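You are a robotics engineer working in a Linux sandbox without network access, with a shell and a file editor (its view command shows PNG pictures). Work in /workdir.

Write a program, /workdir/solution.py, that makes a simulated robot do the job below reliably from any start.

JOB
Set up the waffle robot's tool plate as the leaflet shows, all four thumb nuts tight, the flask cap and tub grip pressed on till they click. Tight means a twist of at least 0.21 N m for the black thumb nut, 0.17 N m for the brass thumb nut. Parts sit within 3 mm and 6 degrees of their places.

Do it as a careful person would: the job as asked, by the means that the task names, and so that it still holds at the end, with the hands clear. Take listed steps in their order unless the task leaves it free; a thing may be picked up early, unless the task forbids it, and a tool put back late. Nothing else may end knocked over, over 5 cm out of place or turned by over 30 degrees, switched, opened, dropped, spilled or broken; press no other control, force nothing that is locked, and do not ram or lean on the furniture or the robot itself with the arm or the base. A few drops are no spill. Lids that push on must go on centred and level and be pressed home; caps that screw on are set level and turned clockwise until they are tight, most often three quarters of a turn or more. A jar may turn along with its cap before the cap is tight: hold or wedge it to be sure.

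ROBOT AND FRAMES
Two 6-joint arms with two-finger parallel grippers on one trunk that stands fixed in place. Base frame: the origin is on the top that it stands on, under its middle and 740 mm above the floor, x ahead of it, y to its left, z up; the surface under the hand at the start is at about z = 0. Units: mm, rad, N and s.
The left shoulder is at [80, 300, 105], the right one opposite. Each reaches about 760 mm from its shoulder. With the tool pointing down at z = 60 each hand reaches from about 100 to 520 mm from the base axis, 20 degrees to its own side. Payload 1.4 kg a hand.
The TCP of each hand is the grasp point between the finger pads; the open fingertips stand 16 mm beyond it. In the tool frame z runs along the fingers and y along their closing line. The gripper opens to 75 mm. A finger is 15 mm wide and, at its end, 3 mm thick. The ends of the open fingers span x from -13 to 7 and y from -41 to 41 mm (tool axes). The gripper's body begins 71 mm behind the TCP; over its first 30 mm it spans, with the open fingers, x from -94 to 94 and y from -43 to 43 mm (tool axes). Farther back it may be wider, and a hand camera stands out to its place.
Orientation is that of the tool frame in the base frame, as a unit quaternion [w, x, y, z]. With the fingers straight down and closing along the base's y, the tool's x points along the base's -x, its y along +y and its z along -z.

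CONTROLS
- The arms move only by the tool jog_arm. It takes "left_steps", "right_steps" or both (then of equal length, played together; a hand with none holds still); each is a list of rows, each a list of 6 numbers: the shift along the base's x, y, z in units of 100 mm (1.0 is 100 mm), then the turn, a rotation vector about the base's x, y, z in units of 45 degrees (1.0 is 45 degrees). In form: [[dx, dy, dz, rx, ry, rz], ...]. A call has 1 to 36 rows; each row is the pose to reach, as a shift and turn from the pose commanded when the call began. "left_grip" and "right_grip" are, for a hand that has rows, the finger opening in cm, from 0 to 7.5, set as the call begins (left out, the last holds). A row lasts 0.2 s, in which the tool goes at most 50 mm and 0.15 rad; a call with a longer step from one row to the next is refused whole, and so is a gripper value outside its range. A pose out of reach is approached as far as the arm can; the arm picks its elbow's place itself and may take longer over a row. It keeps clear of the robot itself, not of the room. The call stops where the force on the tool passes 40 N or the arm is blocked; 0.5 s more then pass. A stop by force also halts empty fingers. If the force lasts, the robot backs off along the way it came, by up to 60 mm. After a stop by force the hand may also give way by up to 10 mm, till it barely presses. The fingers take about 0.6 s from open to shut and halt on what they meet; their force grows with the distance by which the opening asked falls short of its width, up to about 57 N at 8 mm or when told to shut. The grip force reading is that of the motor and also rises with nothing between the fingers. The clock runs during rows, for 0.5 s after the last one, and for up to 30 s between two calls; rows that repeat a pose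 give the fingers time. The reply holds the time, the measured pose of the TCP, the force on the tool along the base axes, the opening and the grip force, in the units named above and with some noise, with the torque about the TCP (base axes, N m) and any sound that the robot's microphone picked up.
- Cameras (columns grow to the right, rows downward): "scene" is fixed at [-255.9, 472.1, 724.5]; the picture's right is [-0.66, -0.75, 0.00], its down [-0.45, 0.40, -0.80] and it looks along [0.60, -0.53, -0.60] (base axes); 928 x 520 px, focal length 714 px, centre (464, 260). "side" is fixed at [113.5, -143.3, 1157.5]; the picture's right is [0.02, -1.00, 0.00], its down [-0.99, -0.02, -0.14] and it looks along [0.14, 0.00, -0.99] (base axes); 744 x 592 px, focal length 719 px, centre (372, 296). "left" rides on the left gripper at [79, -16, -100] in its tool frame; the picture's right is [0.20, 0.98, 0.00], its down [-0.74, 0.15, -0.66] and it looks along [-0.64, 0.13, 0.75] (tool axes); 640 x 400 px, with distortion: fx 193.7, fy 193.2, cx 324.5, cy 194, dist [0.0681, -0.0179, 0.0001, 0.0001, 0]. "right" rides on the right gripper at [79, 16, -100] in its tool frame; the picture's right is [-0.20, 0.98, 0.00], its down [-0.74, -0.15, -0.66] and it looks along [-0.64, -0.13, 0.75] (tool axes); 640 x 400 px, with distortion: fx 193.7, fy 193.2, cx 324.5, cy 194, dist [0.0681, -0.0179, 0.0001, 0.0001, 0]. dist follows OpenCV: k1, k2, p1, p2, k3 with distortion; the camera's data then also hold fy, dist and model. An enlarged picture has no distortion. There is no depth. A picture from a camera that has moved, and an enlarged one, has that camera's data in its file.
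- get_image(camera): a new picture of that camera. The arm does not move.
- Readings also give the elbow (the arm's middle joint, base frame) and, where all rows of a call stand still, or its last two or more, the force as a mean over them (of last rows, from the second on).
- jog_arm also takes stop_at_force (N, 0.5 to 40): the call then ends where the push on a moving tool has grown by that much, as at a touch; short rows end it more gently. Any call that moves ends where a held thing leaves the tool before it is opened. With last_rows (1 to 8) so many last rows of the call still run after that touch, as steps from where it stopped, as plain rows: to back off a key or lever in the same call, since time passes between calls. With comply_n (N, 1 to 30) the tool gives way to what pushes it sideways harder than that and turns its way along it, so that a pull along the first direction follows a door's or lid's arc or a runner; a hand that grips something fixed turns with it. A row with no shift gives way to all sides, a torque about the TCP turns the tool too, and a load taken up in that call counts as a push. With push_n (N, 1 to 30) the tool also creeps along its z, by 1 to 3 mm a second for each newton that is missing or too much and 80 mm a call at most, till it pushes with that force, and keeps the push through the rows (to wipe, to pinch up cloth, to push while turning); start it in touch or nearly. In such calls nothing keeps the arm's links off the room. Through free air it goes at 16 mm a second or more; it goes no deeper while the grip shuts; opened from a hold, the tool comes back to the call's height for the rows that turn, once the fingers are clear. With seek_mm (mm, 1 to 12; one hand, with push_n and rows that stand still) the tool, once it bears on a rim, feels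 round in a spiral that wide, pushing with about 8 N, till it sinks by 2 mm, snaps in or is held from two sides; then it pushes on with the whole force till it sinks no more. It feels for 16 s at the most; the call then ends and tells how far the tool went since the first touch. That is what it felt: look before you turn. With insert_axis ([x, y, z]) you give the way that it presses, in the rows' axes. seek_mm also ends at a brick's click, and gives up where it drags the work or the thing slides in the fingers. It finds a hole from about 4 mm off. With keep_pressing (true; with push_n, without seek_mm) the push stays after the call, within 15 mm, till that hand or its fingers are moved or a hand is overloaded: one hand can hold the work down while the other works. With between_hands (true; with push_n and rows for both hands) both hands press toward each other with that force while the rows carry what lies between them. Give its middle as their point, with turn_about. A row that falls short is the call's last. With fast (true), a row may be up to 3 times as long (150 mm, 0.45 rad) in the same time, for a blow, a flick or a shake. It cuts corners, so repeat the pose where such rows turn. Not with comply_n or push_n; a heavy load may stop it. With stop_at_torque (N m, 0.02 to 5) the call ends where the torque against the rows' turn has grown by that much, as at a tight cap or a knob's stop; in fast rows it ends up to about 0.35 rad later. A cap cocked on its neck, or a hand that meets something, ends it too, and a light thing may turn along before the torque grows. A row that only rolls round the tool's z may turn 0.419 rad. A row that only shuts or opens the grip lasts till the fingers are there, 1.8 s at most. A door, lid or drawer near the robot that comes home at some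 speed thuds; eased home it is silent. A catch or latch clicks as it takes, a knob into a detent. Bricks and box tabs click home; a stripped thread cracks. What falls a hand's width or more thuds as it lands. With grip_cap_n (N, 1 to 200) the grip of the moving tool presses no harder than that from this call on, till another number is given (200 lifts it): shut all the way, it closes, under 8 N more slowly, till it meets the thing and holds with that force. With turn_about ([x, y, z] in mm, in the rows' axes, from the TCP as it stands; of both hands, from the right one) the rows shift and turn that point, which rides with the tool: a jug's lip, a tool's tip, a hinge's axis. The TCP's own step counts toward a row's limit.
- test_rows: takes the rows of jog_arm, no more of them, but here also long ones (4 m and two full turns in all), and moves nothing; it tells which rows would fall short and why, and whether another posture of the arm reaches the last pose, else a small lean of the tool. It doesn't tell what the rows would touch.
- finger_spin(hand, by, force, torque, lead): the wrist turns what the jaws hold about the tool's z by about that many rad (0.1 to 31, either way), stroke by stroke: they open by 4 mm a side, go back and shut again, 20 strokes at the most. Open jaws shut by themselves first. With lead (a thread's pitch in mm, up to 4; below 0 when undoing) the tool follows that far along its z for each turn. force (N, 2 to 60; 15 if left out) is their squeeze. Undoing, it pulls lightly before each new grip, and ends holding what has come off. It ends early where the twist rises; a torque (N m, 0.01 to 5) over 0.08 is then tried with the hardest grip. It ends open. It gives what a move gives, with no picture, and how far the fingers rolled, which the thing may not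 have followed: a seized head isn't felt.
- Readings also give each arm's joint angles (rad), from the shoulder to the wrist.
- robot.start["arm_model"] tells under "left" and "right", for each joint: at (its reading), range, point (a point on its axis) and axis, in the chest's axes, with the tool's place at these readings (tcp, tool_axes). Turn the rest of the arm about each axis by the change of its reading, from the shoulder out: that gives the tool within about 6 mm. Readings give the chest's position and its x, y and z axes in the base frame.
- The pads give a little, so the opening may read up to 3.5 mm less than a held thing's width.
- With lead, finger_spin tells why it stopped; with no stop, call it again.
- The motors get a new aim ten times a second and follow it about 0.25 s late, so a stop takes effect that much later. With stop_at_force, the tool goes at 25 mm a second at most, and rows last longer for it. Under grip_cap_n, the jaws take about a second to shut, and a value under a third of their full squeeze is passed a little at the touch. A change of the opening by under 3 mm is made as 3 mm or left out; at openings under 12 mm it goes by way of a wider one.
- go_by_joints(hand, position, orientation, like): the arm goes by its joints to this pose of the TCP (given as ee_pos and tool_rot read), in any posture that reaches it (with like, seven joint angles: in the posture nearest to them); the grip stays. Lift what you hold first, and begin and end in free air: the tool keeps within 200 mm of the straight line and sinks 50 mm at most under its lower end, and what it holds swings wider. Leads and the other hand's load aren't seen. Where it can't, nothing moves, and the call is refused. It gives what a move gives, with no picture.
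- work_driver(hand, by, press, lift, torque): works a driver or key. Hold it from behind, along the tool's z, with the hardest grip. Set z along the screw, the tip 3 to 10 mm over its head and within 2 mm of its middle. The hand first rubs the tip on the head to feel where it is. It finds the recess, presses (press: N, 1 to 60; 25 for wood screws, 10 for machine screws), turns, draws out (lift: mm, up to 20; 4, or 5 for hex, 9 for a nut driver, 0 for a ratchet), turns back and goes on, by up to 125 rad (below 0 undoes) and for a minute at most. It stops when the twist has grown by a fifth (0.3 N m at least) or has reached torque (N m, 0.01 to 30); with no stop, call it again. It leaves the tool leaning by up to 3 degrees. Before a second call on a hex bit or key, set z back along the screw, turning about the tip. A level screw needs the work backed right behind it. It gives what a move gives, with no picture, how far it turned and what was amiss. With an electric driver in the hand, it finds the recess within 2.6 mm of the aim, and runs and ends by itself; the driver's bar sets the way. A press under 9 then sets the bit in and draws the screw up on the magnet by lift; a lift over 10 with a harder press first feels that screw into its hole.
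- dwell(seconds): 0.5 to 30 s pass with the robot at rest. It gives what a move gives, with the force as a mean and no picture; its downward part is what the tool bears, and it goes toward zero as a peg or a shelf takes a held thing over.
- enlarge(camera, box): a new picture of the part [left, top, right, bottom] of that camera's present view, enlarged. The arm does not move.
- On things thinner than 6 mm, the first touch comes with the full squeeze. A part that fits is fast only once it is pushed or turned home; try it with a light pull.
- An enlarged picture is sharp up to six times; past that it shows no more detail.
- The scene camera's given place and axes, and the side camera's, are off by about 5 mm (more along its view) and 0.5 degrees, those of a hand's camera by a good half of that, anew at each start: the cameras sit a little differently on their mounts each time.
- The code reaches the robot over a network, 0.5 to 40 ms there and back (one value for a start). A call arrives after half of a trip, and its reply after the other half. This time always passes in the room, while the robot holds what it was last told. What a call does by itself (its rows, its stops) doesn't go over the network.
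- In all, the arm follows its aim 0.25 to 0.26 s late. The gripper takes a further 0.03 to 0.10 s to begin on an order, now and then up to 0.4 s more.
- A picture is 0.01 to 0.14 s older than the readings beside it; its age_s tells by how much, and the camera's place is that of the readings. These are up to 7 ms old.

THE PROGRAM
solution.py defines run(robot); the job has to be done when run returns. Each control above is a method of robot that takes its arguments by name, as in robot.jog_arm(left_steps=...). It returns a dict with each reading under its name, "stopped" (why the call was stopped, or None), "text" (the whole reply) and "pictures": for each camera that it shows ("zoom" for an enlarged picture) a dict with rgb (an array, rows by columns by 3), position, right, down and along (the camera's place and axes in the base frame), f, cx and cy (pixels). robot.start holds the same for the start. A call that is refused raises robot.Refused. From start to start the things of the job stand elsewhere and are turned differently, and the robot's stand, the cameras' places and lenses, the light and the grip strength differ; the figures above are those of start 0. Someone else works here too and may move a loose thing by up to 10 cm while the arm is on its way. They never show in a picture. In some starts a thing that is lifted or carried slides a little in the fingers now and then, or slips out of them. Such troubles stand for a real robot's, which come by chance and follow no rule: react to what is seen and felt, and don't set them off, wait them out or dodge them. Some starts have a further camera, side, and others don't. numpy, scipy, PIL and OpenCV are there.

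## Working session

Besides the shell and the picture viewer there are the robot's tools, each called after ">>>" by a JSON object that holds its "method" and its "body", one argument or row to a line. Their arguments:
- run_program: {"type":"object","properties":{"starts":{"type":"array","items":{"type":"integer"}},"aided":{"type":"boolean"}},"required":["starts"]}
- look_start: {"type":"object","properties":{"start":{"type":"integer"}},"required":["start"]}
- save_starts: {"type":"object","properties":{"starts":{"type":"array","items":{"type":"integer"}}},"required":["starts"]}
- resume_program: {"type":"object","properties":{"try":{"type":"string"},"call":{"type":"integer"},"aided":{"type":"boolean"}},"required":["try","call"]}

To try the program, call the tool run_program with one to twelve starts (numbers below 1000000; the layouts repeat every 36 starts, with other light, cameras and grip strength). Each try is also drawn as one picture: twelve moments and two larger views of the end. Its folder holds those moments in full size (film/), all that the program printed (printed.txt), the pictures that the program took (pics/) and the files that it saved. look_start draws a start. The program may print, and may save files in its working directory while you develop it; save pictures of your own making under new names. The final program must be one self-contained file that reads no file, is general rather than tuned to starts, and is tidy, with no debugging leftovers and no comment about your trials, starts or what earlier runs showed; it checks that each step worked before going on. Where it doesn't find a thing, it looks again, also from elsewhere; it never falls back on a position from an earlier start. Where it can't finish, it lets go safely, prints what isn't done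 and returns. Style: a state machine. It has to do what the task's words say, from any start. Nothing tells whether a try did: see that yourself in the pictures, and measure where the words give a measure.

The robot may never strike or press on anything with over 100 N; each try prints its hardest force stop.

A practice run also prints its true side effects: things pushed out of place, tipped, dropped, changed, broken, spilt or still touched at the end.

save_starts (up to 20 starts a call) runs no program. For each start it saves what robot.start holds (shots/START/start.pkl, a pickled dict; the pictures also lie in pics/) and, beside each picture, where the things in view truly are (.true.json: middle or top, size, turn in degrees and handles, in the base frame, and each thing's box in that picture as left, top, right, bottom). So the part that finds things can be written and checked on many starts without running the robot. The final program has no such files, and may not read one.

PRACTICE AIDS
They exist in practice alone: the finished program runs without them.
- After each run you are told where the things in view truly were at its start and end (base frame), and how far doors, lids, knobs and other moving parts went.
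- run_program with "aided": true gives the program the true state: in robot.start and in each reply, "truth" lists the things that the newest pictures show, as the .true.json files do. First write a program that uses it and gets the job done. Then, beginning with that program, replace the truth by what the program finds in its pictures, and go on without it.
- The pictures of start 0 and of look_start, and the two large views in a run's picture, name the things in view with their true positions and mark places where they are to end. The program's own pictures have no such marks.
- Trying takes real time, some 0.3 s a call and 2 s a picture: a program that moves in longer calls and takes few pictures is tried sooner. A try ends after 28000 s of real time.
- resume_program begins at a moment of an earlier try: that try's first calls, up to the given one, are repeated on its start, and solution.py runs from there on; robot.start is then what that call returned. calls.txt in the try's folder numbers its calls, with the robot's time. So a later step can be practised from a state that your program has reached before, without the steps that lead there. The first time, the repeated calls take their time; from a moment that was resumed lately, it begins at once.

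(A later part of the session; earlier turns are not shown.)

```bash
cd /workdir; cat src/a_geometry.py src/b_kinematics.py src/e_parts.py
```

```text
"""Sets up the waffle robot's tool plate as its leaflet shows.

The parts are found by fitting edge models to the cameras' pictures. One Kalman filter holds
their poses together with the errors of both arms and of all cameras, and every picture refines
it. A planner picks grasps and stopovers, and a state machine takes the parts through the
leaflet's steps, checking each one. Lengths are in mm and angles in rad.
"""
import itertools
from dataclasses import dataclass, field

import cv2
import numpy as np
from scipy.spatial import ConvexHull
from scipy.spatial.transform import Rotation

# ---------------------------------------------------------------------------------- geometry

DEG = np.pi / 180
X, Y, Z = np.eye(3)


def rot(vector):
    """The rotation matrix of a rotation vector."""
    return cv2.Rodrigues(np.array(vector, float))[0]


def rotvec(matrix):
    """The rotation vector of a rotation matrix or of a pose."""
    return Rotation.from_matrix(matrix[..., :3, :3]).as_rotvec()


def frame(rotation=np.eye(3), origin=(0, 0, 0)):
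    pose = np.eye(4)
    pose[:3, :3], pose[:3, 3] = rotation, origin
    return pose


def shift(x=0.0, y=0.0, z=0.0):
    return frame(origin=(x, y, z))


def turn(axis, angle):
    return frame(rot(axis * angle))


def inv(pose):
    rotation = pose[:3, :3].T
    return frame(rotation, -rotation @ pose[:3, 3])


def apply(pose, points):
    return np.asarray(points, float) @ pose[:3, :3].T + pose[:3, 3]


def nudged(pose, twist):
    """The pose shifted by twist[:3] and turned about its own origin by twist[3:]."""
    return frame(rot(twist[3:]) @ pose[:3, :3], pose[:3, 3] + twist[:3])


def twist_between(start, end):
    """The twist that nudges one pose into another."""
    return np.r_[end[:3, 3] - start[:3, 3], rotvec(end[:3, :3] @ start[:3, :3].T)]


def lever(offset):
    """Takes a twist about one point to the same motion about the point at this offset."""
    x, y, z = offset
    matrix = np.eye(6)
    matrix[:3, 3:] = [[0, z, -y], [-z, 0, x], [y, -x, 0]]
    return matrix


def both(rotation):
    """Turns both halves of a twist into other axes."""
    return np.kron(np.eye(2), rotation[:3, :3])


def heading(pose):
    return np.arctan2(pose[1, 0], pose[0, 0])


def norm(vectors):
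    return np.linalg.norm(vectors, axis=-1)


def unit(vectors):
    return vectors / (norm(vectors)[..., None] + 1e-12)


def grid(*axes):
    """All combinations of the values on the axes, one in each row."""
    return np.stack(np.meshgrid(*axes, indexing='ij'), -1).reshape(-1, len(axes)).astype(float)
from a_geometry import *

# -------------------------------------------------------------------------------- kinematics
# The joints are counted as yaw, shoulder, elbow, pitch, swing and roll. With all at zero the
# upper arm stands upright, the forearm points ahead and the fingers point down.

SIDES = {'left': 1, 'right': -1}
FINGERS_DOWN = np.diag([-1.0, 1.0, -1.0, 1.0])
JOINT_AXES = np.array([Z, Y, Y, Y, X, Z])
UPPER_ARM, FOREARM, WRIST, TCP = 264.0, (245.0, 0.0, 60.0), 74.0, (-44.0, 0.0, -166.3)
LINKS = np.array([(0, 0, 0), (20, 0, 0), (0, 0, UPPER_ARM), FOREARM, (0, 0, -WRIST), (0, 0, 0)])
JOINT_LOW = np.array([-2.58, -1.536, -1.536, -3.107, -1.536, -2.059])
JOINT_HIGH = np.array([2.58, 2.059, 1.483, -0.035, 1.536, 2.059])
FLANGE = shift(*TCP) @ FINGERS_DOWN


def shoulder(hand):
    return np.array([60.0, 300.0 * SIDES[hand], 105.0])


def link_frames(hand, joints):
    """The frames of the six links and of the tool."""
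    frames = [shift(*shoulder(hand))]
    for axis, link, angle in zip(JOINT_AXES, LINKS, joints):
        frames.append(frames[-1] @ frame(rot(axis * angle), link))
    return frames[1:] + [frames[-1] @ FLANGE]


def tool_pose(hand, joints):
    return link_frames(hand, joints)[-1]


def solve_joints(hand, poses, offsets=0.0):
    """The joint readings for one or many tool poses, and how far they keep from their limits."""
    links = poses @ inv(FLANGE)
    x, y, z = np.moveaxis(links[..., :3, 3] - shoulder(hand), -1, 0)
    yaw = np.arctan2(y, x)
    cos, sin = np.cos(yaw)[..., None], np.sin(yaw)[..., None]
    ahead = cos * links[..., 0, :3] + sin * links[..., 1, :3]
    aside = cos * links[..., 1, :3] - sin * links[..., 0, :3]
    swing = np.arcsin(np.clip(-aside[..., 2], -1, 1))
    roll = np.arctan2(aside[..., 0], aside[..., 1])
    pitch = np.arctan2(ahead[..., 2], links[..., 2, 2])
    out = np.hypot(x, y) - LINKS[1, 0] + WRIST * np.sin(pitch)
    up = z + WRIST * np.cos(pitch)
    forearm = norm(FOREARM)
    cosine = (out ** 2 + up ** 2 - UPPER_ARM ** 2 - forearm ** 2) / (2 * UPPER_ARM * forearm)
    bend = np.arccos(np.clip(cosine, -1, 1))
    lean = np.arctan2(out, up) - np.arctan2(forearm * np.sin(bend),
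                                            UPPER_ARM + forearm * np.cos(bend))
    elbow = bend - np.arctan2(FOREARM[0], FOREARM[2])
    joints = np.stack([yaw, lean, elbow, pitch - lean - elbow, swing, roll], -1) - offsets
    spare = np.minimum(joints - JOINT_LOW, JOINT_HIGH - joints).min(-1)
    return joints, np.minimum(spare, (bend - 20 * DEG) / 3)


def gravity_torques(frames):
    """Roughly what the arm's own weight asks of each joint (N m)."""
    masses = ((1.2, (0, 0, 132)), (1.0, (120, 0, 50)), (0.4, (0, 0, 0)), (0.4, (0, 0, 0)),
              (0.7, (-10, 0, -70)))
    torques, weight, moment = np.zeros(6), 0.0, np.zeros(3)
    for joint in range(5, 0, -1):
        mass, centre = masses[joint - 1]
        weight += mass
        moment += mass * apply(frames[joint], centre)
        arm = moment - weight * frames[joint][:3, 3]
        axis = frames[joint][:3, :3] @ JOINT_AXES[joint]
        torques[joint] = 9.81e-3 * (axis[1] * arm[0] - axis[0] * arm[1])
    return torques


def read_pose(reply, hand):
    rotation = Rotation.from_quat(np.roll(reply[hand + '_tool_rot'], -1)).as_matrix()
    return frame(rotation, reply[hand + '_ee_pos'])


def camera_mount(hand):
    """The hand camera's frame (right, down, along) in the tool frame."""
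    side = SIDES[hand]
    along = unit(np.array([-0.6428, 0.1333 * side, 0.7543]))
    down = unit(np.cross(along, (0.203 * side, 0.9792, 0)))
    return frame(np.c_[np.cross(down, along), down, along], (78.7, -16.3 * side, -99.7))
from d_views import *

# ------------------------------------------------------------------------------------- parts

UPRIGHT = np.eye(4)


def lowest(shape, pose):
    return apply(pose, np.vstack(shape.solids))[:, 2].min()


@dataclass
class Pinch:
    """A place where two faces of a part can be taken between the fingers."""
    centre: tuple
    axis: np.ndarray
    width: float
    depth: float  # how far the fingertips best reach beyond the centre
    cost: float = 0.0


@dataclass(eq=False)
class Kind:
    name: str
    shape: Shape
    colour: str = 'grey'
    core: tuple = ()  # width, length, bottom and top of the plain piece by which it is spotted
    pinches: tuple = ()
    count: int = 1
    folds: int = 1  # how many times it looks the same in a turn; 0 if it is round
    fixed: bool = False
    support: float = 0.5  # the share of its edges that a picture must show
    squeeze: float = 200.0  # the most that the fingers may press on it (N)
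    tips: tuple = ((X, 0),)  # the ways it may lie on the table, the usual one first

    @property
    def freedom(self):
        return np.array([1, 1, 1, 1, 1, 1 if self.folds else 0.01])

    @property
    def rests(self):
        tipped = [turn(axis, degrees * DEG) for axis, degrees in self.tips]
        return [shift(z=-lowest(self.shape, each)) @ each for each in tipped]

    @property
    def symmetries(self):
        count = self.folds or 24
        return np.array([turn(Z, 2 * np.pi * i / count) for i in range(count)])

    def mismatch(self, pose, other):
        """How far apart two poses of such a part are: their middles, and their turn."""
        turns = norm(rotvec(pose[:3, :3].T @ (other @ self.symmetries)[:, :3, :3]))
        if not self.folds:
            turns = np.arccos(np.clip(pose[:3, 2] @ other[:3, 2], -1, 1))
        return norm(apply(pose, self.shape.middle) - apply(other, self.shape.middle)), turns.min()


def tab_pinch(kind):
    return Pinch((0, HOLE_Y[kind] + 11, 6), X, 30, 4)


KINDS = {kind.name: kind for kind in (
    Kind('plate', plate_shape(), 'grey', (350, 200, 0, 12), fixed=True),
    Kind('leaflet', leaflet_shape(), fixed=True),
    Kind('stand', stand_shape(), 'grey', (46, 46, 0, 52), folds=4, fixed=True),
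    Kind('cradle', mount_shape('cradle'), 'blue', (58, 130, 0, 16),
         (Pinch((0, -45, 9), X, 58, 6), Pinch((0, -10, 9), X, 58, 6, 1),
          Pinch((0, 40, 9), X, 58, 6, 4), tab_pinch('cradle'))),
    Kind('holder', mount_shape('holder'), 'red', (58, 58, 0, 36),
         (tab_pinch('holder'), Pinch((0, -5, 22), X, 58, 10, 0.5), Pinch((0, 0, 24), Y, 58, 9, 2))),
    Kind('dock', mount_shape('dock'), 'black', (70, 54, 0, 12),
         (tab_pinch('dock'), Pinch((25, 0, 7), Y, 54, 4, 3), Pinch((-25, 0, 7), Y, 54, 4, 3))),
    Kind('nut', nut_shape(28, 19, 8.7), 'black', (28, 28, 5, 16), (Pinch((0, 0, 10.5), X, 28, 7),),
         count=3, folds=0),
    Kind('body', fork_body_shape(), 'grey', (60, 44, 0, 16),
         (Pinch((0, 0, 13), X, 60, 3.5), Pinch((0, 0, 13), Y, 44, 3.5), Pinch((0, 0, 8), X, 60, 5),
          Pinch((0, 0, 8), Y, 44, 5)), folds=2),
    Kind('skewer', skewer_shape(), 'white', (12, 36, 0, 12),
         (Pinch((0, 0, 9.5), X, 12, 2), Pinch((0, 9, 9.5), X, 12, 2), Pinch((0, -9, 9.5), X, 12, 2, 0.5),
          Pinch((0, 0, 7), X, 12, 4), Pinch((0, 0, 11), Y, 36, 2, 4)), count=2),
    Kind('clamp', clamp_shape(), 'grey', (60, 36, 0, 16),
         (Pinch((0, 0, 9), X, 60, 6), Pinch((0, 0, 9), Y, 36, 6)), folds=2),
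    Kind('brass', nut_shape(24, 18, 6.6), 'yellow', (24, 24, 5, 16), (Pinch((0, 0, 10.5), X, 24, 7),),
         folds=0),
    Kind('tub', tub_shape(), 'white', (50, 122, 0, 36),
         (Pinch((0, 10, 30), X, 50, 12), Pinch((0, 47, 26), X, 50, 10), Pinch((0, -30, 30), X, 50, 12, 2),
          Pinch((0, 48, 28), Y, 26, 6, 4)),
         support=0.45),
    Kind('flask', flask_shape(), 'white', (46, 46, 14, 26), (Pinch((0, 0, 68), X, 21, 12),), folds=0,
         support=0.45),
    Kind('grip', grip_shape(), 'grey', (32, 22, 0, 27),
         (Pinch((0, 0, 13.5), X, 32, 8), Pinch((0, 0, 13.5), X, 32, 2, 1), Pinch((0, 0, 13.5), Y, 22, 8),
          Pinch((0, 0, 13.5), Z, 27, 6, 1)), folds=2, tips=((X, 90), (X, 0))),
    Kind('cap', cap_shape(), 'yellow', (29, 29, 0, 18), (Pinch((0, 0, 10), X, 29, 7),), folds=0),
    Kind('brush', brush_shape(), 'green', (30, 30, 48, 72), (Pinch((0, 0, 61), X, 30, 9),), folds=0),
    Kind('pull', pull_shape(), 'corded', (51, 37, 0, 32),
         (Pinch((0, 0, 18), Y, 37, 11), Pinch((0, 0, 18), X, 51, 11)), folds=2, support=0.45),
)}
OPEN_FINGERS = Kind('fingers', open_fingers_shape(), fixed=True, support=0.6)


@dataclass(eq=False)
class Step:
    """One part's place in the leaflet."""
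    label: str
    part: str
    base: str  # the part that it sits on
    seat: tuple  # where it ends, in that part's frame
    travel: float  # how far above its seat it first meets anything
    bearing: float = 0.0  # how far above its seat it comes to rest by its own weight
    lead: float = 0.0  # the pitch of a nut's thread
    twist: float = 0.0  # at which a nut is tight (N m)
    clicks: bool = False


def leaflet_steps():
    names = {'cradle': 'tub cradle', 'holder': 'flask holder', 'dock': 'fork dock'}
    for part, name in names.items():
        yield Step(name, part, 'plate', (STUD_X[part], STUD_Y - HOLE_Y[part], PLATE_TOP), 22)
    for part, name in names.items():
        yield Step(f'black nut of the {name}', 'nut', 'plate', (STUD_X[part], STUD_Y, 22), 12, 7, 1.25, 0.21)
    yield Step('fork body', 'body', 'dock', (0, 0, 4), 8)
    yield Step('left skewer', 'skewer', 'body', (-19, 0, 10), 6)
    yield Step('right skewer', 'skewer', 'body', (19, 0, 10), 6)
    yield Step('fork clamp', 'clamp', 'body', (0, 0, 19.5), 25.5)
    yield Step('brass nut', 'brass', 'body', (0, 0, 35.5), 9.5, 5.5, 1.0, 0.17)
    yield Step('batter tub', 'tub', 'cradle', (0, 0, 4), 12)
    yield Step('flask', 'flask', 'holder', (0, 0, 4), 32)
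    yield Step('tub grip', 'grip', 'tub', (0, 49, 36), 9, 4, clicks=True)
    yield Step('flask cap', 'cap', 'flask', (0, 0, 78), 14, 5, clicks=True)
    yield Step('oil brush', 'brush', 'plate', (*TUBE, 16), 48)
    yield Step('pull block', 'pull', 'plate', (*PULL_PINS, PLATE_TOP), 14)
```

```bash
cd /workdir; cat src/f_world.py src/g_finder.py
```

```text
from e_parts import *

# ------------------------------------------------------------------------------------- world
# The filter's state holds, for each arm, the errors named below, for each fixed camera a twist,
# and for each body a twist about its origin, in the axes of the table or of the hand holding it.

OFFSET, SLOP, FLEX, PLAY, BASE, TIP, MOUNT = (slice(6 * i, 6 * i + 6) for i in range(7))
SLOP_SIZE = np.array([0.13, 0.05, 0.06, 0.08, 0.1, 0.1]) * DEG
SLOP_TRAVEL = np.array([2, 15, 15, 10, 3, 3]) * DEG
ARM_ERRORS = np.r_[np.full(6, 2.5 * DEG), SLOP_SIZE, np.array([0, 0.05, 0.07, 0.15, 0.15, 0]) * DEG,
                   np.array([0, 0, 0, 0.15, 0.15, 0.1]) * DEG, 6, 6, 6, 0.4 * DEG, 0.4 * DEG, 0,
                   0.5, 0.3, 0.7, np.full(3, 0.1 * DEG), 3, 2.5, 3.5, np.full(3, 0.25 * DEG)]
CAMERA_ERRORS = np.r_[6, 6, 6, np.full(3, 0.6 * DEG)]


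def spread(across, up, tilt, yaw):
    """Standard deviations of a twist, from mm and degrees."""
    return np.array([across, across, up, tilt * DEG, tilt * DEG, yaw * DEG])


@dataclass(eq=False)
class Body:
    kind: Kind
    slot: slice
    local: np.ndarray = None  # its pose on the table or in the hand; None while it is not found
    hand: str = None
    width: float = 0.0  # of the place where it is held
    misses: int = 0  # pictures in a row that should have shown it and did not
    loose: bool = False  # it may have moved since it was last seen
    merit: float = 0.0  # how convincing its best sighting was
    sure: bool = False  # a second picture has borne it out
    fitted: bool = False


class World:
    """What is known of the bodies' poses and of the robot's errors."""

    def __init__(self, fixed_cameras, joints):
        sizes = [ARM_ERRORS] * 2 + [CAMERA_ERRORS] * len(fixed_cameras)
        ends = np.cumsum([len(size) for size in sizes]).tolist()
        self.slots = {name: slice(start, end)
                      for name, start, end in zip([*SIDES, *fixed_cameras], [0] + ends, ends)}
        kinds = [kind for kind in KINDS.values() for _ in range(kind.count)]
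        self.bodies = [Body(kind, slice(ends[-1] + 6 * i, ends[-1] + 6 * i + 6))
                       for i, kind in enumerate(kinds)]
        self.fingers = {hand: Body(OPEN_FINGERS, slice(-6, None), np.eye(4), hand) for hand in SIDES}
        self.errors = np.zeros(ends[-1])
        self.cov = np.diag(np.r_[np.concatenate(sizes), np.zeros(6 * len(kinds) + 6)] ** 2)
        self.joints = dict(joints)

    def named(self, name):
        return [body for body in self.bodies if body.kind.name == name]

    def found(self):
        return [body for body in self.bodies if body.local is not None]

    def missing(self):
        return [body for body in self.bodies if body.local is None]

    def floor(self, point):
        """The height of the plate or the table at a point."""
        plate = self.named('plate')[0].local
        return PLATE_TOP * (plate is not None and (abs(apply(inv(plate), point)[:2]) < (175, 100)).all())

    def settled(self, kind, pose):
        """The nearest pose in which a part lies on the table or on the plate."""
        ups = [(rest @ twin)[2, :3] for rest in kind.rests for twin in kind.symmetries]
        up = pose[:3, :3] @ max(ups, key=lambda each: each @ pose[2, :3])
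        middle = apply(pose, kind.shape.middle)
        level = about(middle, np.r_[0, 0, 0, np.cross(up, Z)]) @ pose
        return shift(z=self.floor(middle) - lowest(kind.shape, level)) @ level

    def follow(self, hand, joints):
        """Takes new joint readings; the slop of a joint that has moved is partly forgotten."""
        kept = np.exp(-abs(joints - self.joints[hand]) / SLOP_TRAVEL)
        index = np.arange(len(self.cov))[self.slots[hand]][SLOP]
        self.errors[index] *= kept
        self.cov[index] *= kept[:, None]
        self.cov[:, index] *= kept
        self.cov[index, index] += (1 - kept ** 2) * SLOP_SIZE ** 2
        self.joints[hand] = joints

    def joint_errors(self, hand, joints):
        errors = self.errors[self.slots[hand]]
        torques = gravity_torques(link_frames(hand, joints + errors[OFFSET]))
        loads = np.array([np.ones(6), np.ones(6), torques, np.tanh(torques / 0.05)])
        return (errors[:24].reshape(4, 6) * loads).sum(0), loads

    def base(self, hand):
        return about(shoulder(hand), self.errors[self.slots[hand]][BASE])

    def tip(self, hand):
        return nudged(np.eye(4), self.errors[self.slots[hand]][TIP])

    def mount(self, hand):
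        return nudged(camera_mount(hand), self.errors[self.slots[hand]][MOUNT])

    def links(self, hand, joints=None):
        """The true frames of an arm's links and tool."""
        joints = self.joints[hand] if joints is None else joints
        frames = self.base(hand) @ link_frames(hand, joints + self.joint_errors(hand, joints)[0])
        frames[-1] = frames[-1] @ self.tip(hand)
        return frames

    def tool(self, hand, joints=None):
        return self.links(hand, joints)[-1]

    def solve(self, hand, poses):
        """The joint readings for true tool poses, roughly, and their distance from the limits."""
        offsets = self.errors[self.slots[hand]][OFFSET]
        return solve_joints(hand, inv(self.base(hand)) @ poses @ inv(self.tip(hand)), offsets)

    def readings_for(self, hand, pose):
        """The joint readings at which the tool truly has this pose."""
        joints = self.solve(hand, pose)[0]
        offsets = self.errors[self.slots[hand]][OFFSET]
        return joints + offsets - self.joint_errors(hand, joints)[0]

    def _tool_rows(self, hand, joints, point):
        """How the state moves a point that rides with the tool."""
        frames = self.links(hand, joints)
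        axes = np.einsum('jab,jb->ja', frames[:6, :3, :3], JOINT_AXES)
        by_joint = np.c_[np.cross(axes, point - frames[:6, :3, 3]), axes].T
        rows = np.zeros((6, len(self.cov)))
        own = rows[:, self.slots[hand]]
        own[:, :24] = np.hstack([by_joint * load for load in self.joint_errors(hand, joints)[1]])
        own[:, BASE] = lever(point - shoulder(hand))
        own[:, TIP] = lever(point - frames[-1, :3, 3]) @ both(frames[-1])
        return frames[-1], rows

    def _camera_rows(self, view, point):
        if view.camera not in SIDES:
            pose = nudged(view.given, self.errors[self.slots[view.camera]])
            rows = np.zeros((6, len(self.cov)))
            rows[:, self.slots[view.camera]] = lever(point - pose[:3, 3])
            return pose, rows
        tool, rows = self._tool_rows(view.camera, view.joints, point)
        pose = tool @ self.mount(view.camera)
        rows[:, self.slots[view.camera]][:, MOUNT] = lever(point - pose[:3, 3]) @ both(tool)
        return pose, rows

    def _body_rows(self, body, point):
        tool, rows = np.eye(4), np.zeros((6, len(self.cov)))
        if body.hand:
            tool, rows = self._tool_rows(body.hand, self.joints[body.hand], point)
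        rows[:, body.slot] = lever(point - apply(tool, body.local[:3, 3])) @ both(tool)
        return rows

    def pose(self, body):
        return self.tool(body.hand) @ body.local if body.hand else body.local

    def aim(self, view):
        """Gives a view the best estimate of its camera's pose."""
        view.pose = self._camera_rows(view, np.zeros(3))[0]

    def table_doubt(self, view, point):
        """How uncertain the table's height and slope at a point are, as a camera sees them."""
        rows = self._camera_rows(view, point)[1] * np.array([0, 0, 1, 1, 1, 0])[:, None]
        return rows @ self.cov @ rows.T

    def _define(self, body, local, rows, deviations):
        """Gives a body a new pose that depends on the state as the rows say."""
        shared = rows @ self.cov
        own = shared @ rows.T + np.diag(deviations ** 2)
        self.cov[body.slot], self.cov[:, body.slot] = shared, shared.T
        self.cov[body.slot, body.slot] = own
        body.local, body.misses, body.loose = local, 0, True

    def put(self, body, pose, deviations, beside=None):
        """Sets a body on the table, or relative to another body."""
        rows = self._body_rows(beside, pose[:3, 3]) if beside else np.zeros((6, len(self.cov)))
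        body.hand = None
        self._define(body, pose, rows, deviations * body.kind.freedom)

    def take(self, body, hand, pose, deviations):
        """Makes a body, which is at this pose, ride with a hand."""
        tool, tool_rows = self._tool_rows(hand, self.joints[hand], pose[:3, 3])
        rows = both(tool).T @ (self._body_rows(body, pose[:3, 3]) - tool_rows)
        body.hand = hand
        self._define(body, inv(tool) @ pose, rows, deviations)

    def loosen(self, body, deviations):
        self.cov[body.slot, body.slot] += np.diag(deviations ** 2)
        body.loose = True

    def _correct(self, change):
        self.errors += change[:len(self.errors)]
        for body in self.found():
            body.local = nudged(body.local, change[body.slot])

    def _sight_rows(self, view, body):
        """A body's pose, and how the state moves its middle relative to a camera."""
        pose = self.pose(body)
        middle = apply(pose, body.kind.shape.middle)
        view.pose, camera_rows = self._camera_rows(view, middle)
        return pose, middle, self._body_rows(body, middle) - camera_rows

    def _absorb(self, view, body, fit, gate):
        """Updates the state with a fit, unless the surprise is beyond the gate."""
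        shape, (pose, middle, rows) = body.kind.shape, self._sight_rows(view, body)
        seen = inv(view.pose) @ fit.motion @ pose @ shift(*shape.middle)
        sight = middle - view.eye
        bias = np.diag(np.r_[np.full(3, 0.08), np.full(3, 0.12 / shape.radius)] ** 2)
        bias[:3, :3] += np.outer(sight, sight) * (0.15 / shape.radius) ** 2
        bias *= 1 + 3 / view.scale_at(middle) ** 2
        damping = np.linalg.inv(np.eye(6) + fit.information @ bias)
        information, pull = damping @ fit.information, damping @ fit.pull
        total = np.zeros(len(self.cov))
        for attempt in range(3):
            gap = twist_between(pose @ shift(*shape.middle), view.pose @ seen) + rows @ total
            wanted = pull + information @ gap
            shared = self.cov @ rows.T
            expected = rows @ shared
            gain = np.linalg.inv(np.eye(6) + information @ expected)
            if attempt == 0:
                answer = gain @ wanted
                rest = gap - expected @ answer
                self.surprise = answer @ expected @ answer + rest @ information @ rest + 2 * rest @ pull
                if self.surprise > gate:
                    return False
            change = shared @ gain @ wanted - total
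            self._correct(change)
            total += change
            pose, middle, rows = self._sight_rows(view, body)
            if abs(change[:len(self.errors)]).max() < 0.5:
                break
        self.cov -= shared @ gain @ information @ shared.T
        self.cov = (self.cov + self.cov.T) / 2
        return True

    def shown_edges(self, view, body):
        others = [(other.kind.shape, self.pose(other)) for other in self.found() if other is not body]
        return visible_edges(view, body.kind.shape, self.pose(body), others)

    def observe(self, view):
        """Refines everything with a picture. Tells how well it showed each body in it."""
        self.aim(view)
        edges = {body: self.shown_edges(view, body) for body in self.found() if body.kind.core}
        in_view = sorted((body for body in edges if len(edges[body]) >= 20),
                         key=lambda body: (body.loose, body.hand is not None, -len(edges[body])))
        first = {body: self.pose(body) for body in in_view}
        settled = [body for body in in_view if not body.loose and not body.hand]
        together = None
        if settled:
            _, middle, rows = self._sight_rows(view, settled[0])
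            pooled = np.vstack([edges[body] for body in settled])
            together = about(middle, search(view, pooled, middle, rows @ self.cov @ rows.T))
        supports = {}
        for body in in_view:
            now = moved(edges[body], self.pose(body) @ inv(first[body]))
            supports[body] = self._measure(view, body, now, together if body in settled else None)
            if supports[body] >= body.kind.support:
                together = None
        return supports

    def measure(self, view, body, motion=None):
        """Refines everything with one body, which may be known to be seen after a motion."""
        edges = self.shown_edges(view, body)
        return self._measure(view, body, edges, motion) if len(edges) >= 20 else 0.0

    def observe_fingers(self, view):
        """Learns how a camera sits on its hand from the open fingers' outline."""
        body = self.fingers[view.camera]
        pose = self._sight_rows(view, body)[0]
        edges = moved(body.kind.shape.creases[:, :6], pose)
        support = self._measure(view, body, edges[view.shows(edges[:, :3])], None)
        return support >= body.kind.support

    def _measure(self, view, body, edges, motion):
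        """Fits one body. If it is not where it should be, looks whether it has moved a little."""
        pose, middle, rows = self._sight_rows(view, body)
        cov = rows @ self.cov @ rows.T + np.diag((spread(0.2, 0.2, 0.1, 0.1) * body.kind.freedom) ** 2)
        if motion is None:
            start = search(view, edges, middle, cov)
        else:
            start = twist_between(shift(*middle), motion @ shift(*middle))
        fit = refine(view, edges, middle, cov, start)
        if fit.support >= body.kind.support and self._absorb(view, body, fit, 30):
            body.misses, body.loose = 0, False
            return fit.support
        jolt = (spread(2, 2, 5, 5) if body.hand else spread(3, 0.5, 0.5, 4)) * body.kind.freedom
        if not body.kind.fixed:
            cov += both(self.tool(body.hand)) @ np.diag(jolt ** 2) @ both(self.tool(body.hand)).T \
                if body.hand else np.diag(jolt ** 2)
            again = refine(view, edges, middle, cov, search(view, edges, middle, cov))
            if again.support >= max(body.kind.support + 0.1, fit.support - 0.02):
                self.loosen(body, jolt)
                if self._absorb(view, body, again, 60):
                    body.misses, body.loose = 0, False
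                    return again.support
        whole = len(body.kind.shape.edges(apply(inv(pose), view.eye))[0])
        body.misses += len(edges) > 0.6 * whole and view.scale_at(middle) > 0.7
        return min(fit.support, body.kind.support - 0.01)
from f_world import *

# ------------------------------------------------------------------------------------ finder

CELL = 2.0
AREA_X, AREA_Y = np.arange(-20, 740, CELL), np.arange(-900, 900, CELL)
AREA = grid(AREA_X, AREA_Y, [0]).reshape(len(AREA_X), len(AREA_Y), 3).astype(np.float32)


def ramp(values, low, high):
    return np.clip((values - low) / (high - low), 0, 1)


def colour_maps(view):
    """How much each pixel has each of the parts' colours, judged against the table's brown."""
    small = cv2.resize(view.smooth(1.2), None, fx=0.5, fy=0.5, interpolation=cv2.INTER_AREA)
    logs = np.log(small + 4)
    tones = np.dstack([logs[..., 1], logs[..., 0] - logs[..., 1], logs[..., 1] - logs[..., 2]])
    spots = AREA[20:300:4, ::4].reshape(-1, 3)
    samples = view.lookup(tones, view.project(spots[view.shows(spots)])[0])
    brown = samples[(samples[:, 0] > 3.7) & (abs(samples[:, 1:] - 0.35) < 0.27).all(1)]
    if len(brown) < 30:
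        return None
    light, warm, yellow = np.moveaxis(tones - np.median(brown, 0), -1, 0)
    red = ramp(warm, 0.15, 0.4) * ramp(warm - yellow, 0.3, 0.6)
    blue = ramp(yellow + warm, -0.75, -1.0) * ramp(light, -1.6, -1.3)
    neutral = ramp(warm + yellow, -0.2, -0.38) * (1 - blue) * ramp(yellow, 0.05, -0.05)
    dark = ramp(light, -0.6, -1.0) * (1 - blue) * ramp(yellow, 0.8, 0.5)
    black = np.maximum(dark, neutral * ramp(light, 0.0, -0.3))
    return {'red': red, 'blue': blue, 'black': black * (1 - red), 'corded': np.maximum(black, red),
            'grey': np.maximum(neutral, dark) * (1 - red), 'white': neutral * ramp(light, -0.5, -0.2),
            'brown': ramp(abs(warm) + abs(yellow), 0.4, 0.25) * ramp(light, -1.2, -0.9),
            'green': ramp(warm, -0.4, -0.7) * ramp(yellow, -0.2, 0.0),
            'yellow': ramp(yellow, 0.25, 0.6) * ramp(warm, -0.5, -0.3) * ramp(warm, 0.6, 0.4)}


def explained(world, view):
    """Where the picture shows the robot or a body that is already known."""
    mask = view.blocked.copy()
    things = [(shape, view.pose @ place) for shape, place in view.screens]
    things += [(body.kind.shape, world.pose(body)) for body in world.found()]
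    for shape, pose in things:
        for corners in shape.solids[1 if shape is KINDS['plate'].shape else 0:]:
            view.fill(mask, apply(pose, corners))
    return cv2.dilate(mask, np.ones((5, 5), np.uint8))


def table_map(view, image, height):
    """An image as it lies on the level plane at a height; 0.5 where it tells nothing."""
    axes = view.pose[:3, :3].T
    ratio = image.shape[1] / view.size[0]
    lens = np.array([[view.focal, 0, view.centre[0]], [0, view.focal, view.centre[1]], [0, 0, 1]])
    plane = np.c_[CELL * Y, CELL * X, np.array([AREA_X[0], AREA_Y[0], height]) - view.eye]
    homography = np.diag([ratio, ratio, 1]) @ lens @ axes @ plane
    flat = cv2.warpPerspective(image, homography, AREA.shape[1::-1], borderValue=0.5,
                               flags=cv2.INTER_LINEAR | cv2.WARP_INVERSE_MAP)
    depth = homography[2] @ np.array([0, 0, 1]) + np.add.outer(
        homography[2, 1] * np.arange(len(AREA_X)), homography[2, 0] * np.arange(len(AREA_Y)))
    return np.where(depth > 20, flat, np.float32(0.5))


def spot(view, paint, kind, rest):
    """Poses at which a patch of the kind's colour has the outline of its core, with scores."""
    width, length, bottom, top = kind.core
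    middle = apply(rest, (0, 0, (bottom + top) / 2))
    width, length, height = abs(rest[:3, :3]) @ (width, length, top - bottom)
    patch = np.minimum(*(table_map(view, paint, middle[2] + side * (height / 2 - 1))
                         for side in (1, -1)))
    is_round = not kind.folds and abs(rest[2, 2]) > 0.9
    corner = width / 2 - 2.5 if is_round else 2.0
    spacing = (width + length) / 12
    inner = rounded_outline(width - 5, length - 5, corner, spacing)[0]
    outer = rounded_outline(width + 8, length + 8, corner + 6.5, spacing)[0]
    probes = np.r_[inner, inner[::2] / 2, outer]
    inside = len(probes) - len(outer)
    weights = np.r_[np.full(inside, 0.5 / inside), np.full(len(outer), -0.5 / len(outer))]
    window = max(1, int(min(width, length) / CELL * 0.6))
    margin = int(np.hypot(width, length) / 2 / CELL) + 5
    stride = 3 if width > 200 else 1
    dense = cv2.blur(patch, (window, window)) > 0.68
    dense &= cv2.blur(patch, (2 * margin, 2 * margin)) < 0.93
    cells = np.argwhere(dense[::stride, ::stride]) * stride
    if not len(cells):
        return []
    patch = np.pad(patch, margin, constant_values=0.5)
    index = (cells + margin) @ (patch.shape[1], 1)
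    quarters = 2 if abs(width - length) > 3 else 1
    yaws = [0.0] if is_round else np.pi / 2 * quarters * midpoints(int(quarters * margin / 1.6))
    scores = np.array([patch.ravel()[index[:, None] + (apply(turn(Z, yaw), probes)[:, :2] / CELL)
                       .round().astype(int) @ (patch.shape[1], 1)] @ weights + 0.5 for yaw in yaws])
    best, found = scores.max(0), []
    while len(found) < 4 + kind.count and best.max() > 0.7:
        i = best.argmax()
        place = shift(*AREA[tuple(cells[i])]) @ turn(Z, yaws[scores[:, i].argmax()])
        alike = 4 if not kind.folds else kind.folds if abs(rest[2, 2]) > 0.9 else 1
        for quarter in range(0, max(4 // alike, 1), quarters):
            found_pose = place @ turn(Z, quarter * np.pi / 2) @ shift(-middle[0], -middle[1]) @ rest
            yield best[i], found_pose
        found.append(i)
        best[norm(cells - cells[i]) * CELL < min(max(width, length) / 2, 40)] = 0


@dataclass
class Sighting:
    kind: Kind
    seen: np.ndarray  # its pose in the camera's frame
    support: float
    patch: float
    shown: float  # the share of its edges that lie in the open

    @property
    def merit(self):
        return self.support + self.patch + 0.3 * self.shown + 2 * (0.25 - self.kind.support)


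def try_pose(world, view, kind, pose, deviations, patch=0.85):
    """Fits a kind of part near a pose."""
    others = [(body.kind.shape, world.pose(body)) for body in world.found()]
    cov = np.diag((deviations * kind.freedom) ** 2) + world.table_doubt(view, pose[:3, 3])
    for _ in range(2):
        edges = visible_edges(view, kind.shape, pose, others)
        if len(edges) < 20:
            return None
        middle = apply(pose, kind.shape.middle)
        fit = refine(view, edges, middle, cov, search(view, edges, middle, cov), (2.0, 1.4, 1.0))
        pose, cov = fit.motion @ pose, cov / 25
        if fit.support < kind.support - 0.1:
            return None
    shown = len(edges) / len(kind.shape.edges(apply(inv(pose), view.eye))[0])
    return Sighting(kind, inv(view.pose) @ pose, fit.support, patch, shown)


def on_table(view, brown, kind, pose):
    """Whether the table's brown, or what is known to stand on it, surrounds a part."""
    width, length = kind.core[:2]
    ring = apply(pose, kind.shape.middle * (1, 1, 0)) * (1, 1, 0) + rounded_outline(
        *[np.hypot(width, length) + 30] * 2, np.hypot(width, length) / 2 + 15, 8)[0]
    pixels = view.project(ring)[0]
    return np.where(view.within(pixels), view.lookup(brown, pixels), 0.5).mean() > 0.5


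def sightings(world, view, kinds):
    """What a picture shows of these kinds of part, the most convincing first."""
    colours = colour_maps(view)
    if colours is None:
        return []
    known = cv2.resize(explained(world, view), colours['red'].shape[::-1],
                       interpolation=cv2.INTER_NEAREST)
    brown = np.where(known, 0.6, colours['brown'])
    for plate in world.named('plate'):
        if plate.local is not None:
            top = np.zeros_like(view.blocked)
            view.fill(top, apply(plate.local, plate.kind.shape.solids[0]))
            brown = np.maximum(brown, cv2.resize(top, brown.shape[::-1]))
    found = []
    for kind in kinds:
        paint = np.where(known, 0.5, colours[kind.colour]).astype(np.float32)
        size = spread(12, 0.3, 0.1, 3) if kind.name == 'plate' else spread(2, 0.3, 0.3, 5)
        found += [try_pose(world, view, kind, pose, size, patch) for rest in kind.rests
                  for patch, pose in spot(view, paint, kind, rest) if on_table(view, brown, kind, pose)]
    return sorted(filter(None, found), key=lambda sighting: -sighting.merit)


def overlapping(world, kind, pose):
    """The known bodies whose room a part at this pose would take up."""
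    width, length, bottom, top = kind.core
    across = np.linspace(-0.4, 0.4, 5)
    points = apply(pose, grid(across * width, across * length, [(bottom + top) / 2]))
    points[:, 2] = lowest(kind.shape, pose) + 3
    backs = {body: inv(world.pose(body)) for body in world.found()}
    return [body for body, back in backs.items() if body.kind.shape.hides(
        apply(back, points), apply(back, pose[:3, 3] + 5000 * Z), 0).mean() > 0.18]


def enter(world, view, sighting):
    """Adds a sighted part to the world if the filter can square it with the picture."""
    kind, pose = sighting.kind, view.pose @ sighting.seen
    body = next(body for body in world.missing() if body.kind is kind)
    height = 0.1 if kind.core else 4
    world.put(body, world.settled(kind, pose), spread(30, height, height / 2, 5))
    body.merit, body.sure = sighting.merit, False
    if world.measure(view, body, pose @ inv(body.local)) < kind.support:
        body.local = None
    return body


def find_plate_and_leaflet(world, view):
    (plate,), (leaflet,) = world.named('plate'), world.named('leaflet')
    if plate.local is None:
        for sighting in sightings(world, view, [plate.kind]):
            if plate.local is None and sighting.support > 0.8 and sighting.shown > 0.35:
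                enter(world, view, sighting).sure = True
    if plate.local is not None and leaflet.local is None:
        sighting = try_pose(world, view, leaflet.kind, plate.local @ shift(-25, 262), spread(30, 1, 0.2, 4))
        if sighting and sighting.support > 0.85 and sighting.shown > 0.28:
            enter(world, view, sighting).sure = True


def scan(world, view, bar):
    """Refines the known bodies with a picture, adds new ones and replaces mistaken ones."""
    world.observe(view)
    for body in world.found():
        if body.misses >= 2 and not body.hand and not body.fitted:
            body.local = None
    judged = []
    for _ in range(3):
        count = len(world.missing())
        find_plate_and_leaflet(world, view)
        doubtful = {body: body.local for body in world.found() if not body.sure and body not in judged}
        for body in doubtful:
            body.local = None
        kinds = {body.kind: None for body in world.missing() if body.kind.name not in ('plate', 'leaflet')}
        found = sightings(world, view, kinds)
        for body, pose in doubtful.items():
            body.local = pose
        for sighting in found:
            if sighting.merit > bar and sighting.shown > 0.7:
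                judged += judge(world, view, sighting, judged)
        if len(world.missing()) >= count:
            break


def judge(world, view, sighting, judged):
    """Lets a sighting bear out a body, replace doubtful ones or add one. Tells which it is now."""
    kind = sighting.kind
    pose = world.settled(kind, view.pose @ sighting.seen)
    rivals = overlapping(world, kind, pose)
    for body in rivals:
        if body.kind is kind and body not in judged and kind.mismatch(pose, body.local)[1] < 15 * DEG:
            body.merit, body.sure = max(body.merit, sighting.merit), body.sure or sighting.shown > 0.9
            return [body]
    if any(body.sure or body in judged or body.merit > sighting.merit + 0.1 for body in rivals):
        return []
    others = [body for body in world.named(kind.name) if body.local is not None and body not in rivals]
    if len(others) == kind.count:
        weakest = min(others, key=lambda body: body.merit + 9 * (body.sure or body in judged))
        if weakest.sure or weakest in judged or weakest.merit > sighting.merit:
            return []
        rivals.append(weakest)
    for body in rivals:
        body.local = None
    body = enter(world, view, sighting)
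    return [body] if body.local is not None else []
```

```bash
cd /workdir; cat src/h_planner.py; ls runs; ls runs/023_start5 | grep -v '^v' | head -60
```

```text
from g_finder import *

# ----------------------------------------------------------------------------------- planner

FINGER_PROFILE = np.array([(15.8, -6, 2.7), (0, -20, 5.5), (-12, -30, 7.6), (-24, -40, 12.5),
                           (-33, -50, 16), (-54, -60, 25)])  # z, back edge, thickness


def finger_points():
    """Points on a finger whose pad is at y = 0."""
    levels = np.r_[np.arange(15.8, -13, -4.0), np.arange(-18, -55, -6.0)]
    back, thick = (np.interp(-levels, -FINGER_PROFILE[:, 0], FINGER_PROFILE[:, i]) for i in (1, 2))
    points = [(x, y, z) for z, rear, out in zip(levels, back, thick)
              for x, y in ((6, 0), (6, out), (-4, out), ((rear - 4) / 2, out), (rear, out / 2), (rear, 0))]
    return np.array(points + [(1, 0, 15.8), (1, 2.7, 15.8)])


FINGER_POINTS = finger_points()
BODY_POINTS = np.vstack([
    grid(np.linspace(-93, 8, 7), np.linspace(-48, 48, 7), [-62]),
    grid([-93], np.linspace(-42, 42, 7), [-49]), grid([-72], np.linspace(-42, 42, 7), [-44]),
    grid([25, 45, 65], [-20, 0, 20], [-100]), grid([76, 92], np.linspace(-32, 32, 5), [-95]),
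    grid([104], np.linspace(-32, 32, 5), [-115]),
    [(-44 + r * np.cos(a), r * np.sin(a), z) for a in np.arange(16) * np.pi / 8
     for r, z in ((45, -100), (95, -140))]])


def fingers_at(opening):
    points = FINGER_POINTS + Y * opening / 2
    return np.r_[points, points * (1, -1, 1)]


def outline_points(shape):
    """Points on a shape that stand for it when its way is checked."""
    return np.r_[shape.creases[::4, :3], shape.flanks[::2, :3], np.vstack(shape.solids)]


class Terrain:
    """The height of everything on the table, widened by a narrow and by a broad margin."""
    CORNER, SIZE = np.array([-400.0, -1000.0]), (1300, 2000)

    def __init__(self, things, room=True):
        heights = np.zeros(self.SIZE, np.float32)
        if room:
            heights[int(770 - self.CORNER[0]):] = 600
            for x, y, radius, height in ((0, 0, 58, 75), (-25, 0, 45, 600), (60, 300, 52, 190),
                                         (60, -300, 52, 190)):
                cv2.circle(heights, self._cells(np.array([x, y]))[::-1].tolist(), radius, height, -1)
            for side in (1, -1):
                (x0, y0), (x1, y1) = self._cells(np.array([(15, 300 * side - 105), (105, 300 * side + 105)]))
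                np.maximum(heights[x0:x1, y0:y1], 14, out=heights[x0:x1, y0:y1])
        for shape, pose in things:
            for corners, planes in zip(shape.solids, shape.planes):
                self._add(heights, apply(pose, corners), planes @ inv(pose))
        self.bare = heights
        self.narrow, self.broad = (
            cv2.dilate(heights, cv2.getStructuringElement(cv2.MORPH_ELLIPSE, (size, size)))
            for size in (5, 19))

    def _cells(self, points):
        cells = (points[..., :2] + (0.5 - self.CORNER).astype(np.float32)).astype(np.int32)
        return np.clip(cells, 0, np.array(self.SIZE, np.int32) - 1)

    def _add(self, heights, corners, planes):
        cells = self._cells(corners)
        low, high = cells.min(0), cells.max(0) + 1
        inside = np.zeros(high - low, np.uint8)
        cv2.fillConvexPoly(inside, cv2.convexHull(cells[:, ::-1] - low[::-1]), 1)
        x, y = (np.arange(a, b) + offset for a, b, offset in zip(low, high, self.CORNER))
        top = np.full(inside.shape, corners[:, 2].max())
        for a, b, c, d in planes[planes[:, 2] > 0.3]:
            top = np.minimum(top, -(a * x[:, None] + b * y + d) / c)
        patch = heights[low[0]:high[0], low[1]:high[1]]
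        np.maximum(patch, top * inside, out=patch, casting='unsafe')

    def under(self, heights, poses, points):
        """Points that ride with each of the poses: their own heights and those beneath them."""
        placed = (np.c_[points, np.ones(len(points))].astype(np.float32)
                  @ np.swapaxes(poses[..., :3, :], -1, -2).astype(np.float32))
        cells = self._cells(placed)
        return placed[..., 2], heights[cells[..., 0], cells[..., 1]]

    def gap(self, heights, poses, points):
        return np.subtract(*self.under(heights, poses, points)).min(-1)

    def admits(self, tools, openings):
        """Whether the hand can come straight down to these poses."""
        free = self.gap(self.broad, tools, BODY_POINTS) > 4
        for opening in np.unique(openings):
            chosen = free & (openings == opening)
            free[chosen] = self.gap(self.narrow, tools[chosen], fingers_at(opening)) > 1.1
        return free


def terrain_of(world, but=()):
    return Terrain([(body.kind.shape, body.local) for body in world.found()
                    if not body.hand and body not in but])


@dataclass
class Move:
    """One pick and the placing that follows it."""
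    hand: str
    grasp: np.ndarray  # the tool's pose in the part's frame
    centre: np.ndarray
    width: float
    twin: np.ndarray  # the symmetry by which the part is taken
    skew: float  # by how much the fingers meet it askew
    target: np.ndarray  # where the part is set down; for a final move, the symmetry at its goal
    final: bool


def skewed(tools, centres, skew):
    """Tool poses turned about upright axes through the centres (columns)."""
    turned = turn(Z, skew) @ tools
    turned[..., 3:] += centres - turn(Z, skew) @ centres
    return turned


def approach_opening(width, skew=0.0):
    return np.minimum(width + 14 + 50 * abs(skew), OPEN)


def release_opening(width):
    return width + 5


class Grasps:
    """All the ways to hold one kind of part."""

    def __init__(self, kind):
        self.kind, rows = kind, []
        for pinch, side, angle, less in itertools.product(kind.pinches, (1, -1), range(0, 360, 10),
                                                          (0, 2, 4)):
            closing = pinch.axis * side
            along = rot(closing * angle * DEG) @ (Y if closing[2] else -Z)
            origin = pinch.centre + along * (pinch.depth - less - FINGER_PROFILE[0, 0])
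            if side > 0 or kind.folds == 1:
                rows.append((frame(np.c_[np.cross(closing, along), closing, along], origin),
                             (*pinch.centre, 1), pinch.width, pinch.cost + 0.3 * less))
        self.tools, self.centres, self.widths, self.costs = map(np.array, zip(*rows))
        self._clear = {}

    def clear_of_part(self, pose):
        """Which grasps come from above and past the part itself, as it lies at a pose."""
        up = pose[2, :3]
        key = tuple(np.round(up * 4) + 0.0)
        if key not in self._clear:
            level = frame(pose[:3, :3], (0, 0, 100))
            tools, terrain = level @ self.tools, Terrain([(self.kind.shape, level)], room=False)
            clear = (tools[:, 2, 2] < -np.cos(62 * DEG)) & (abs(tools[:, 2, 1]) < 0.25)
            for openings in (approach_opening(self.widths), self.widths + 8):
                clear[clear] = terrain.admits(tools[clear], openings[clear])
            self._clear[key] = clear
        return self._clear[key]

    def rate(self, world, terrain, poses, rise, openings, spare=1.5 * DEG, skew=0.0):
        """What it costs each hand to use each grasp at each pose: [pose, hand, grasp]."""
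        costs = np.full((len(poses), 2, len(self.tools)), np.inf)
        at, grasp = np.nonzero([self.clear_of_part(pose) for pose in poses])
        tools = skewed(poses[at] @ self.tools[grasp], poses[at] @ self.centres[grasp, :, None], skew)
        tilt = np.arccos(np.clip(-tools[:, 2, 2], -1, 1))
        own = self.costs[grasp] + 2.5 * tilt ** 2 + 0.3 * tilt
        spares = np.array([np.minimum(*(world.solve(hand, shift(z=height) @ tools)[1]
                                        for height in (0, rise))) for hand in SIDES])
        inner = np.array([norm(tools[:, :2, 3] - shoulder(hand)[:2]) for hand in SIDES])
        usable = spares > spare
        tried = usable.any(0)
        tried[tried] = terrain.admits(tools[tried], openings[grasp[tried]])
        for i in range(2):
            good = usable[i] & tried
            strain = 2 * np.exp(-spares[i, good] / (4 * DEG)) + 3 * ramp(inner[i, good], 190, 110)
            costs[at[good], i, grasp[good]] = own[good] + strain
        return costs


def stopovers(world, kind, terrain, count):
    """Free places on the table or the plate where a part can be set down and taken anew."""
    random = np.random.default_rng(0)
    points = outline_points(kind.shape)
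    for rest in kind.rests:
        draws = random.uniform((130, -480, -np.pi), (480, 480, np.pi), (12 * count, 3))
        draws[::2, 1] /= 3
        draws = draws[abs(draws[:, 1] - world.named('plate')[0].local[1, 3]) < 520]
        middle = apply(rest, kind.shape.middle)
        poses = np.array([shift(x, y) @ turn(Z, yaw) @ shift(*-middle[:2]) @ rest for x, y, yaw in draws])
        floor = terrain.under(terrain.bare, poses, points)[1].min(1)
        ceiling = terrain.under(terrain.broad, poses, points)[1].max(1)
        poses[:, 2, 3] += floor
        yield from poses[(ceiling - floor < 1) & ((floor < 1) | (abs(floor - PLATE_TOP) < 1))][:count]


REGRASP_COST = 5.0


def plan_move(world, body, step, goal, grasps, count=120):
    """The first move of the cheapest way to bring a body to its goal, or None."""
    kind, terrain = body.kind, terrain_of(world, but=[body])
    twins, skew = kind.symmetries, 0.0
    picks = grasps.rate(world, terrain, body.local @ twins, 10, approach_opening(grasps.widths))
    if not np.isfinite(picks).any():
        around = terrain_of(world)
        for skew in np.array([10, -10, 20, -20, 30, -30, 40, -40]) * DEG:
            picks = grasps.rate(world, around, body.local @ twins, 5,
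                                approach_opening(grasps.widths, skew), 0.5 * DEG, skew)
            if np.isfinite(picks).any():
                break
    ends = grasps.rate(world, terrain, goal @ twins, step.travel + 8, release_opening(grasps.widths),
                       3 * DEG)
    tilt = np.arccos(np.clip(-grasps.tools[:, 2, 2], -1, 1))
    ends += 4 * tilt ** 2
    targets, placings = twins, ends
    if not np.isfinite(picks).any() or not np.isfinite(ends).any():
        return None
    if skew or (picks.min(0) + ends.min(0)).min() > picks.min() + ends.min() + REGRASP_COST:
        stops = np.array(list(stopovers(world, kind, terrain, count if kind.folds else count // 8)))
        turned = (stops[:, None] @ twins).reshape(-1, 4, 4)
        stays = grasps.rate(world, terrain, turned, 15, approach_opening(grasps.widths), 4 * DEG)
        targets = np.r_[targets, turned]
        for _ in range(3):
            onward = (stays + placings.min(0)).reshape(len(stops), -1).min(1) + REGRASP_COST
            onward += 0.05 * stops[:, 2, 3]
            placings = np.r_[ends, stays + np.repeat(onward, len(twins))[:, None, None]]
        if skew:
            placings[:len(twins)] = np.inf
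    totals = picks + placings.min(0)
    if not np.isfinite(totals).any():
        return None
    twin, hand, grasp = np.unravel_index(totals.argmin(), totals.shape)
    target = placings[:, hand, grasp].argmin()
    return Move(list(SIDES)[hand], grasps.tools[grasp], grasps.centres[grasp], grasps.widths[grasp],
                twins[twin], skew, targets[target], target < len(twins))


def plan_stroke(world, body, seat):
    """The hand, and the tool's poses on a nut, for the longest clockwise stroke on it."""
    pinch = body.kind.pinches[0]
    grasp = shift(z=pinch.centre[2] - pinch.depth + FINGER_PROFILE[0, 0] + 0.5) @ FINGERS_DOWN
    grasps = np.array([turn(Z, -angle * DEG) @ grasp for angle in range(0, 720, 5)])
    tools = shift(*seat) @ grasps
    free = terrain_of(world, but=[body]).admits(tools, np.full(len(tools), pinch.width + 12))
    strokes = []
    for hand in SIDES:
        good = free & (np.minimum(*(world.solve(hand, shift(z=z) @ tools)[1] for z in (0, 25))) > 5 * DEG)
        for fits, run in itertools.groupby(range(len(tools)), good.__getitem__):
            strokes.append((hand, grasps[list(run) if fits else []]))
    return max(strokes, key=lambda stroke: len(stroke[1]))


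def raised(world, hand, tools, heights):
    """Tool poses lifted by each of the heights and leant outward as far as the arm needs it.

    Gives the poses, their joint readings and whether they are in reach, as [pose, height].
    """
    outward = unit((tools[:, :3, 3] - shoulder(hand)) * (1, 1, 0))
    leans = np.cross(outward, Z)[:, None] * (np.arange(0, 70, 2) * DEG)[:, None]
    turns = Rotation.from_rotvec(leans.reshape(-1, 3)).as_matrix().reshape(len(tools), 1, -1, 3, 3)
    poses = np.tile(tools[:, None, None], (1, len(heights), turns.shape[2], 1, 1))
    poses[..., :3, :3] = turns @ poses[..., :3, :3]
    poses[..., 2, 3] += np.array(heights)[:, None]
    joints, spare = world.solve(hand, poses)
    good = spare >= np.clip(world.solve(hand, tools)[1], 0, 1.5 * DEG)[:, None, None] - 1e-6
    first = (*np.indices(good.shape[:2]), np.where(good.any(2), good.argmax(2), spare.argmax(2)))
    return poses[first], joints[first], good.any(2)


def plan_way(world, hand, goal, opening):
    """Joint readings that take the hand and its load over everything to the goal readings."""
    start = world.joints[hand]
    line = np.linspace(start, goal, int(max(abs(goal - start) * (30, 30, 25, 20, 20, 11))) + 2)
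    tools = np.array([world.tool(hand, joints) for joints in line])
    loads = [apply(body.local, outline_points(body.kind.shape)) for body in world.found() if body.hand == hand]
    points = np.vstack([BODY_POINTS, fingers_at(opening)[::3], *loads])
    poses, joints, in_reach = raised(world, hand, tools, np.arange(0, 330, 10))
    joints += (line - world.solve(hand, tools)[0])[:, None]
    terrain = terrain_of(world)
    unseen = max([np.vstack(body.kind.shape.solids)[:, 2].max() for body in world.missing()], default=0)
    blocked = terrain.gap(np.maximum(terrain.broad, min(unseen, 140)), poses, points) < 14
    levels = np.arange(blocked.shape[1])
    needs = np.minimum((blocked * (levels + 1)).max(1), (in_reach * levels).max(1))
    index = np.arange(len(line))
    chosen = (needs - np.maximum(abs(index[:, None] - index) - 1, 0)).max(1)
    chosen = np.minimum(chosen, (in_reach * levels).max(1))
    return np.r_[joints[0, :chosen[0]], joints[index, chosen], joints[-1, :chosen[-1]][::-1]]
002_start0
003_start3
004_start0
005_start0
005_start14
006_start0
007_start0
007_start7
008_start1
008_start10
008_start11
008_start12
008_start13
008_start2
008_start3
008_start4
008_start5
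008_start6
008_start8
008_start9
009_start5
010_start5
011_start5
012_start5
013_start5
014_start5
015_start1
015_start2
015_start3
015_start5
016_start0
016_start3
016_start5
016_start6
017_start0
018_start6
019_start6
020_start0
021_start0
022_start0
023_start0
023_start3
023_start5
023_start6
calls.txt
film
film.png
log.txt
pics
printed.txt
s0053_choose.pkl
s0065_align.pkl
s0074_choose.pkl
s0088_align.pkl
s0097_choose.pkl
s0109_align.pkl
s0118_choose.pkl
s0131_align.pkl
s0137_choose.pkl
s0178_choose.pkl
s0191_align.pkl
s0197_choose.pkl
s0237_choose.pkl
s0249_align.pkl
s0255_choose.pkl
s0298_choose.pkl
s0311_align.pkl
s0320_choose.pkl
s0332_align.pkl
s0338_choose.pkl
s0350_align.pkl
s0355_align.pkl
s0363_choose.pkl
s0378_align.pkl
s0387_choose.pkl
s0400_align.pkl
s0406_choose.pkl
s0454_choose.pkl
s0466_align.pkl
s0469_align.pkl
s0474_align.pkl
s0478_align.pkl
s0483_align.pkl
s0488_align.pkl
s0493_align.pkl
s0498_align.pkl
s0503_align.pkl
s0508_align.pkl
s0514_align.pkl
s0519_align.pkl
s0524_align.pkl
s0529_align.pkl
s0534_align.pkl
s0539_align.pkl
s0544_align.pkl
solution.py
```

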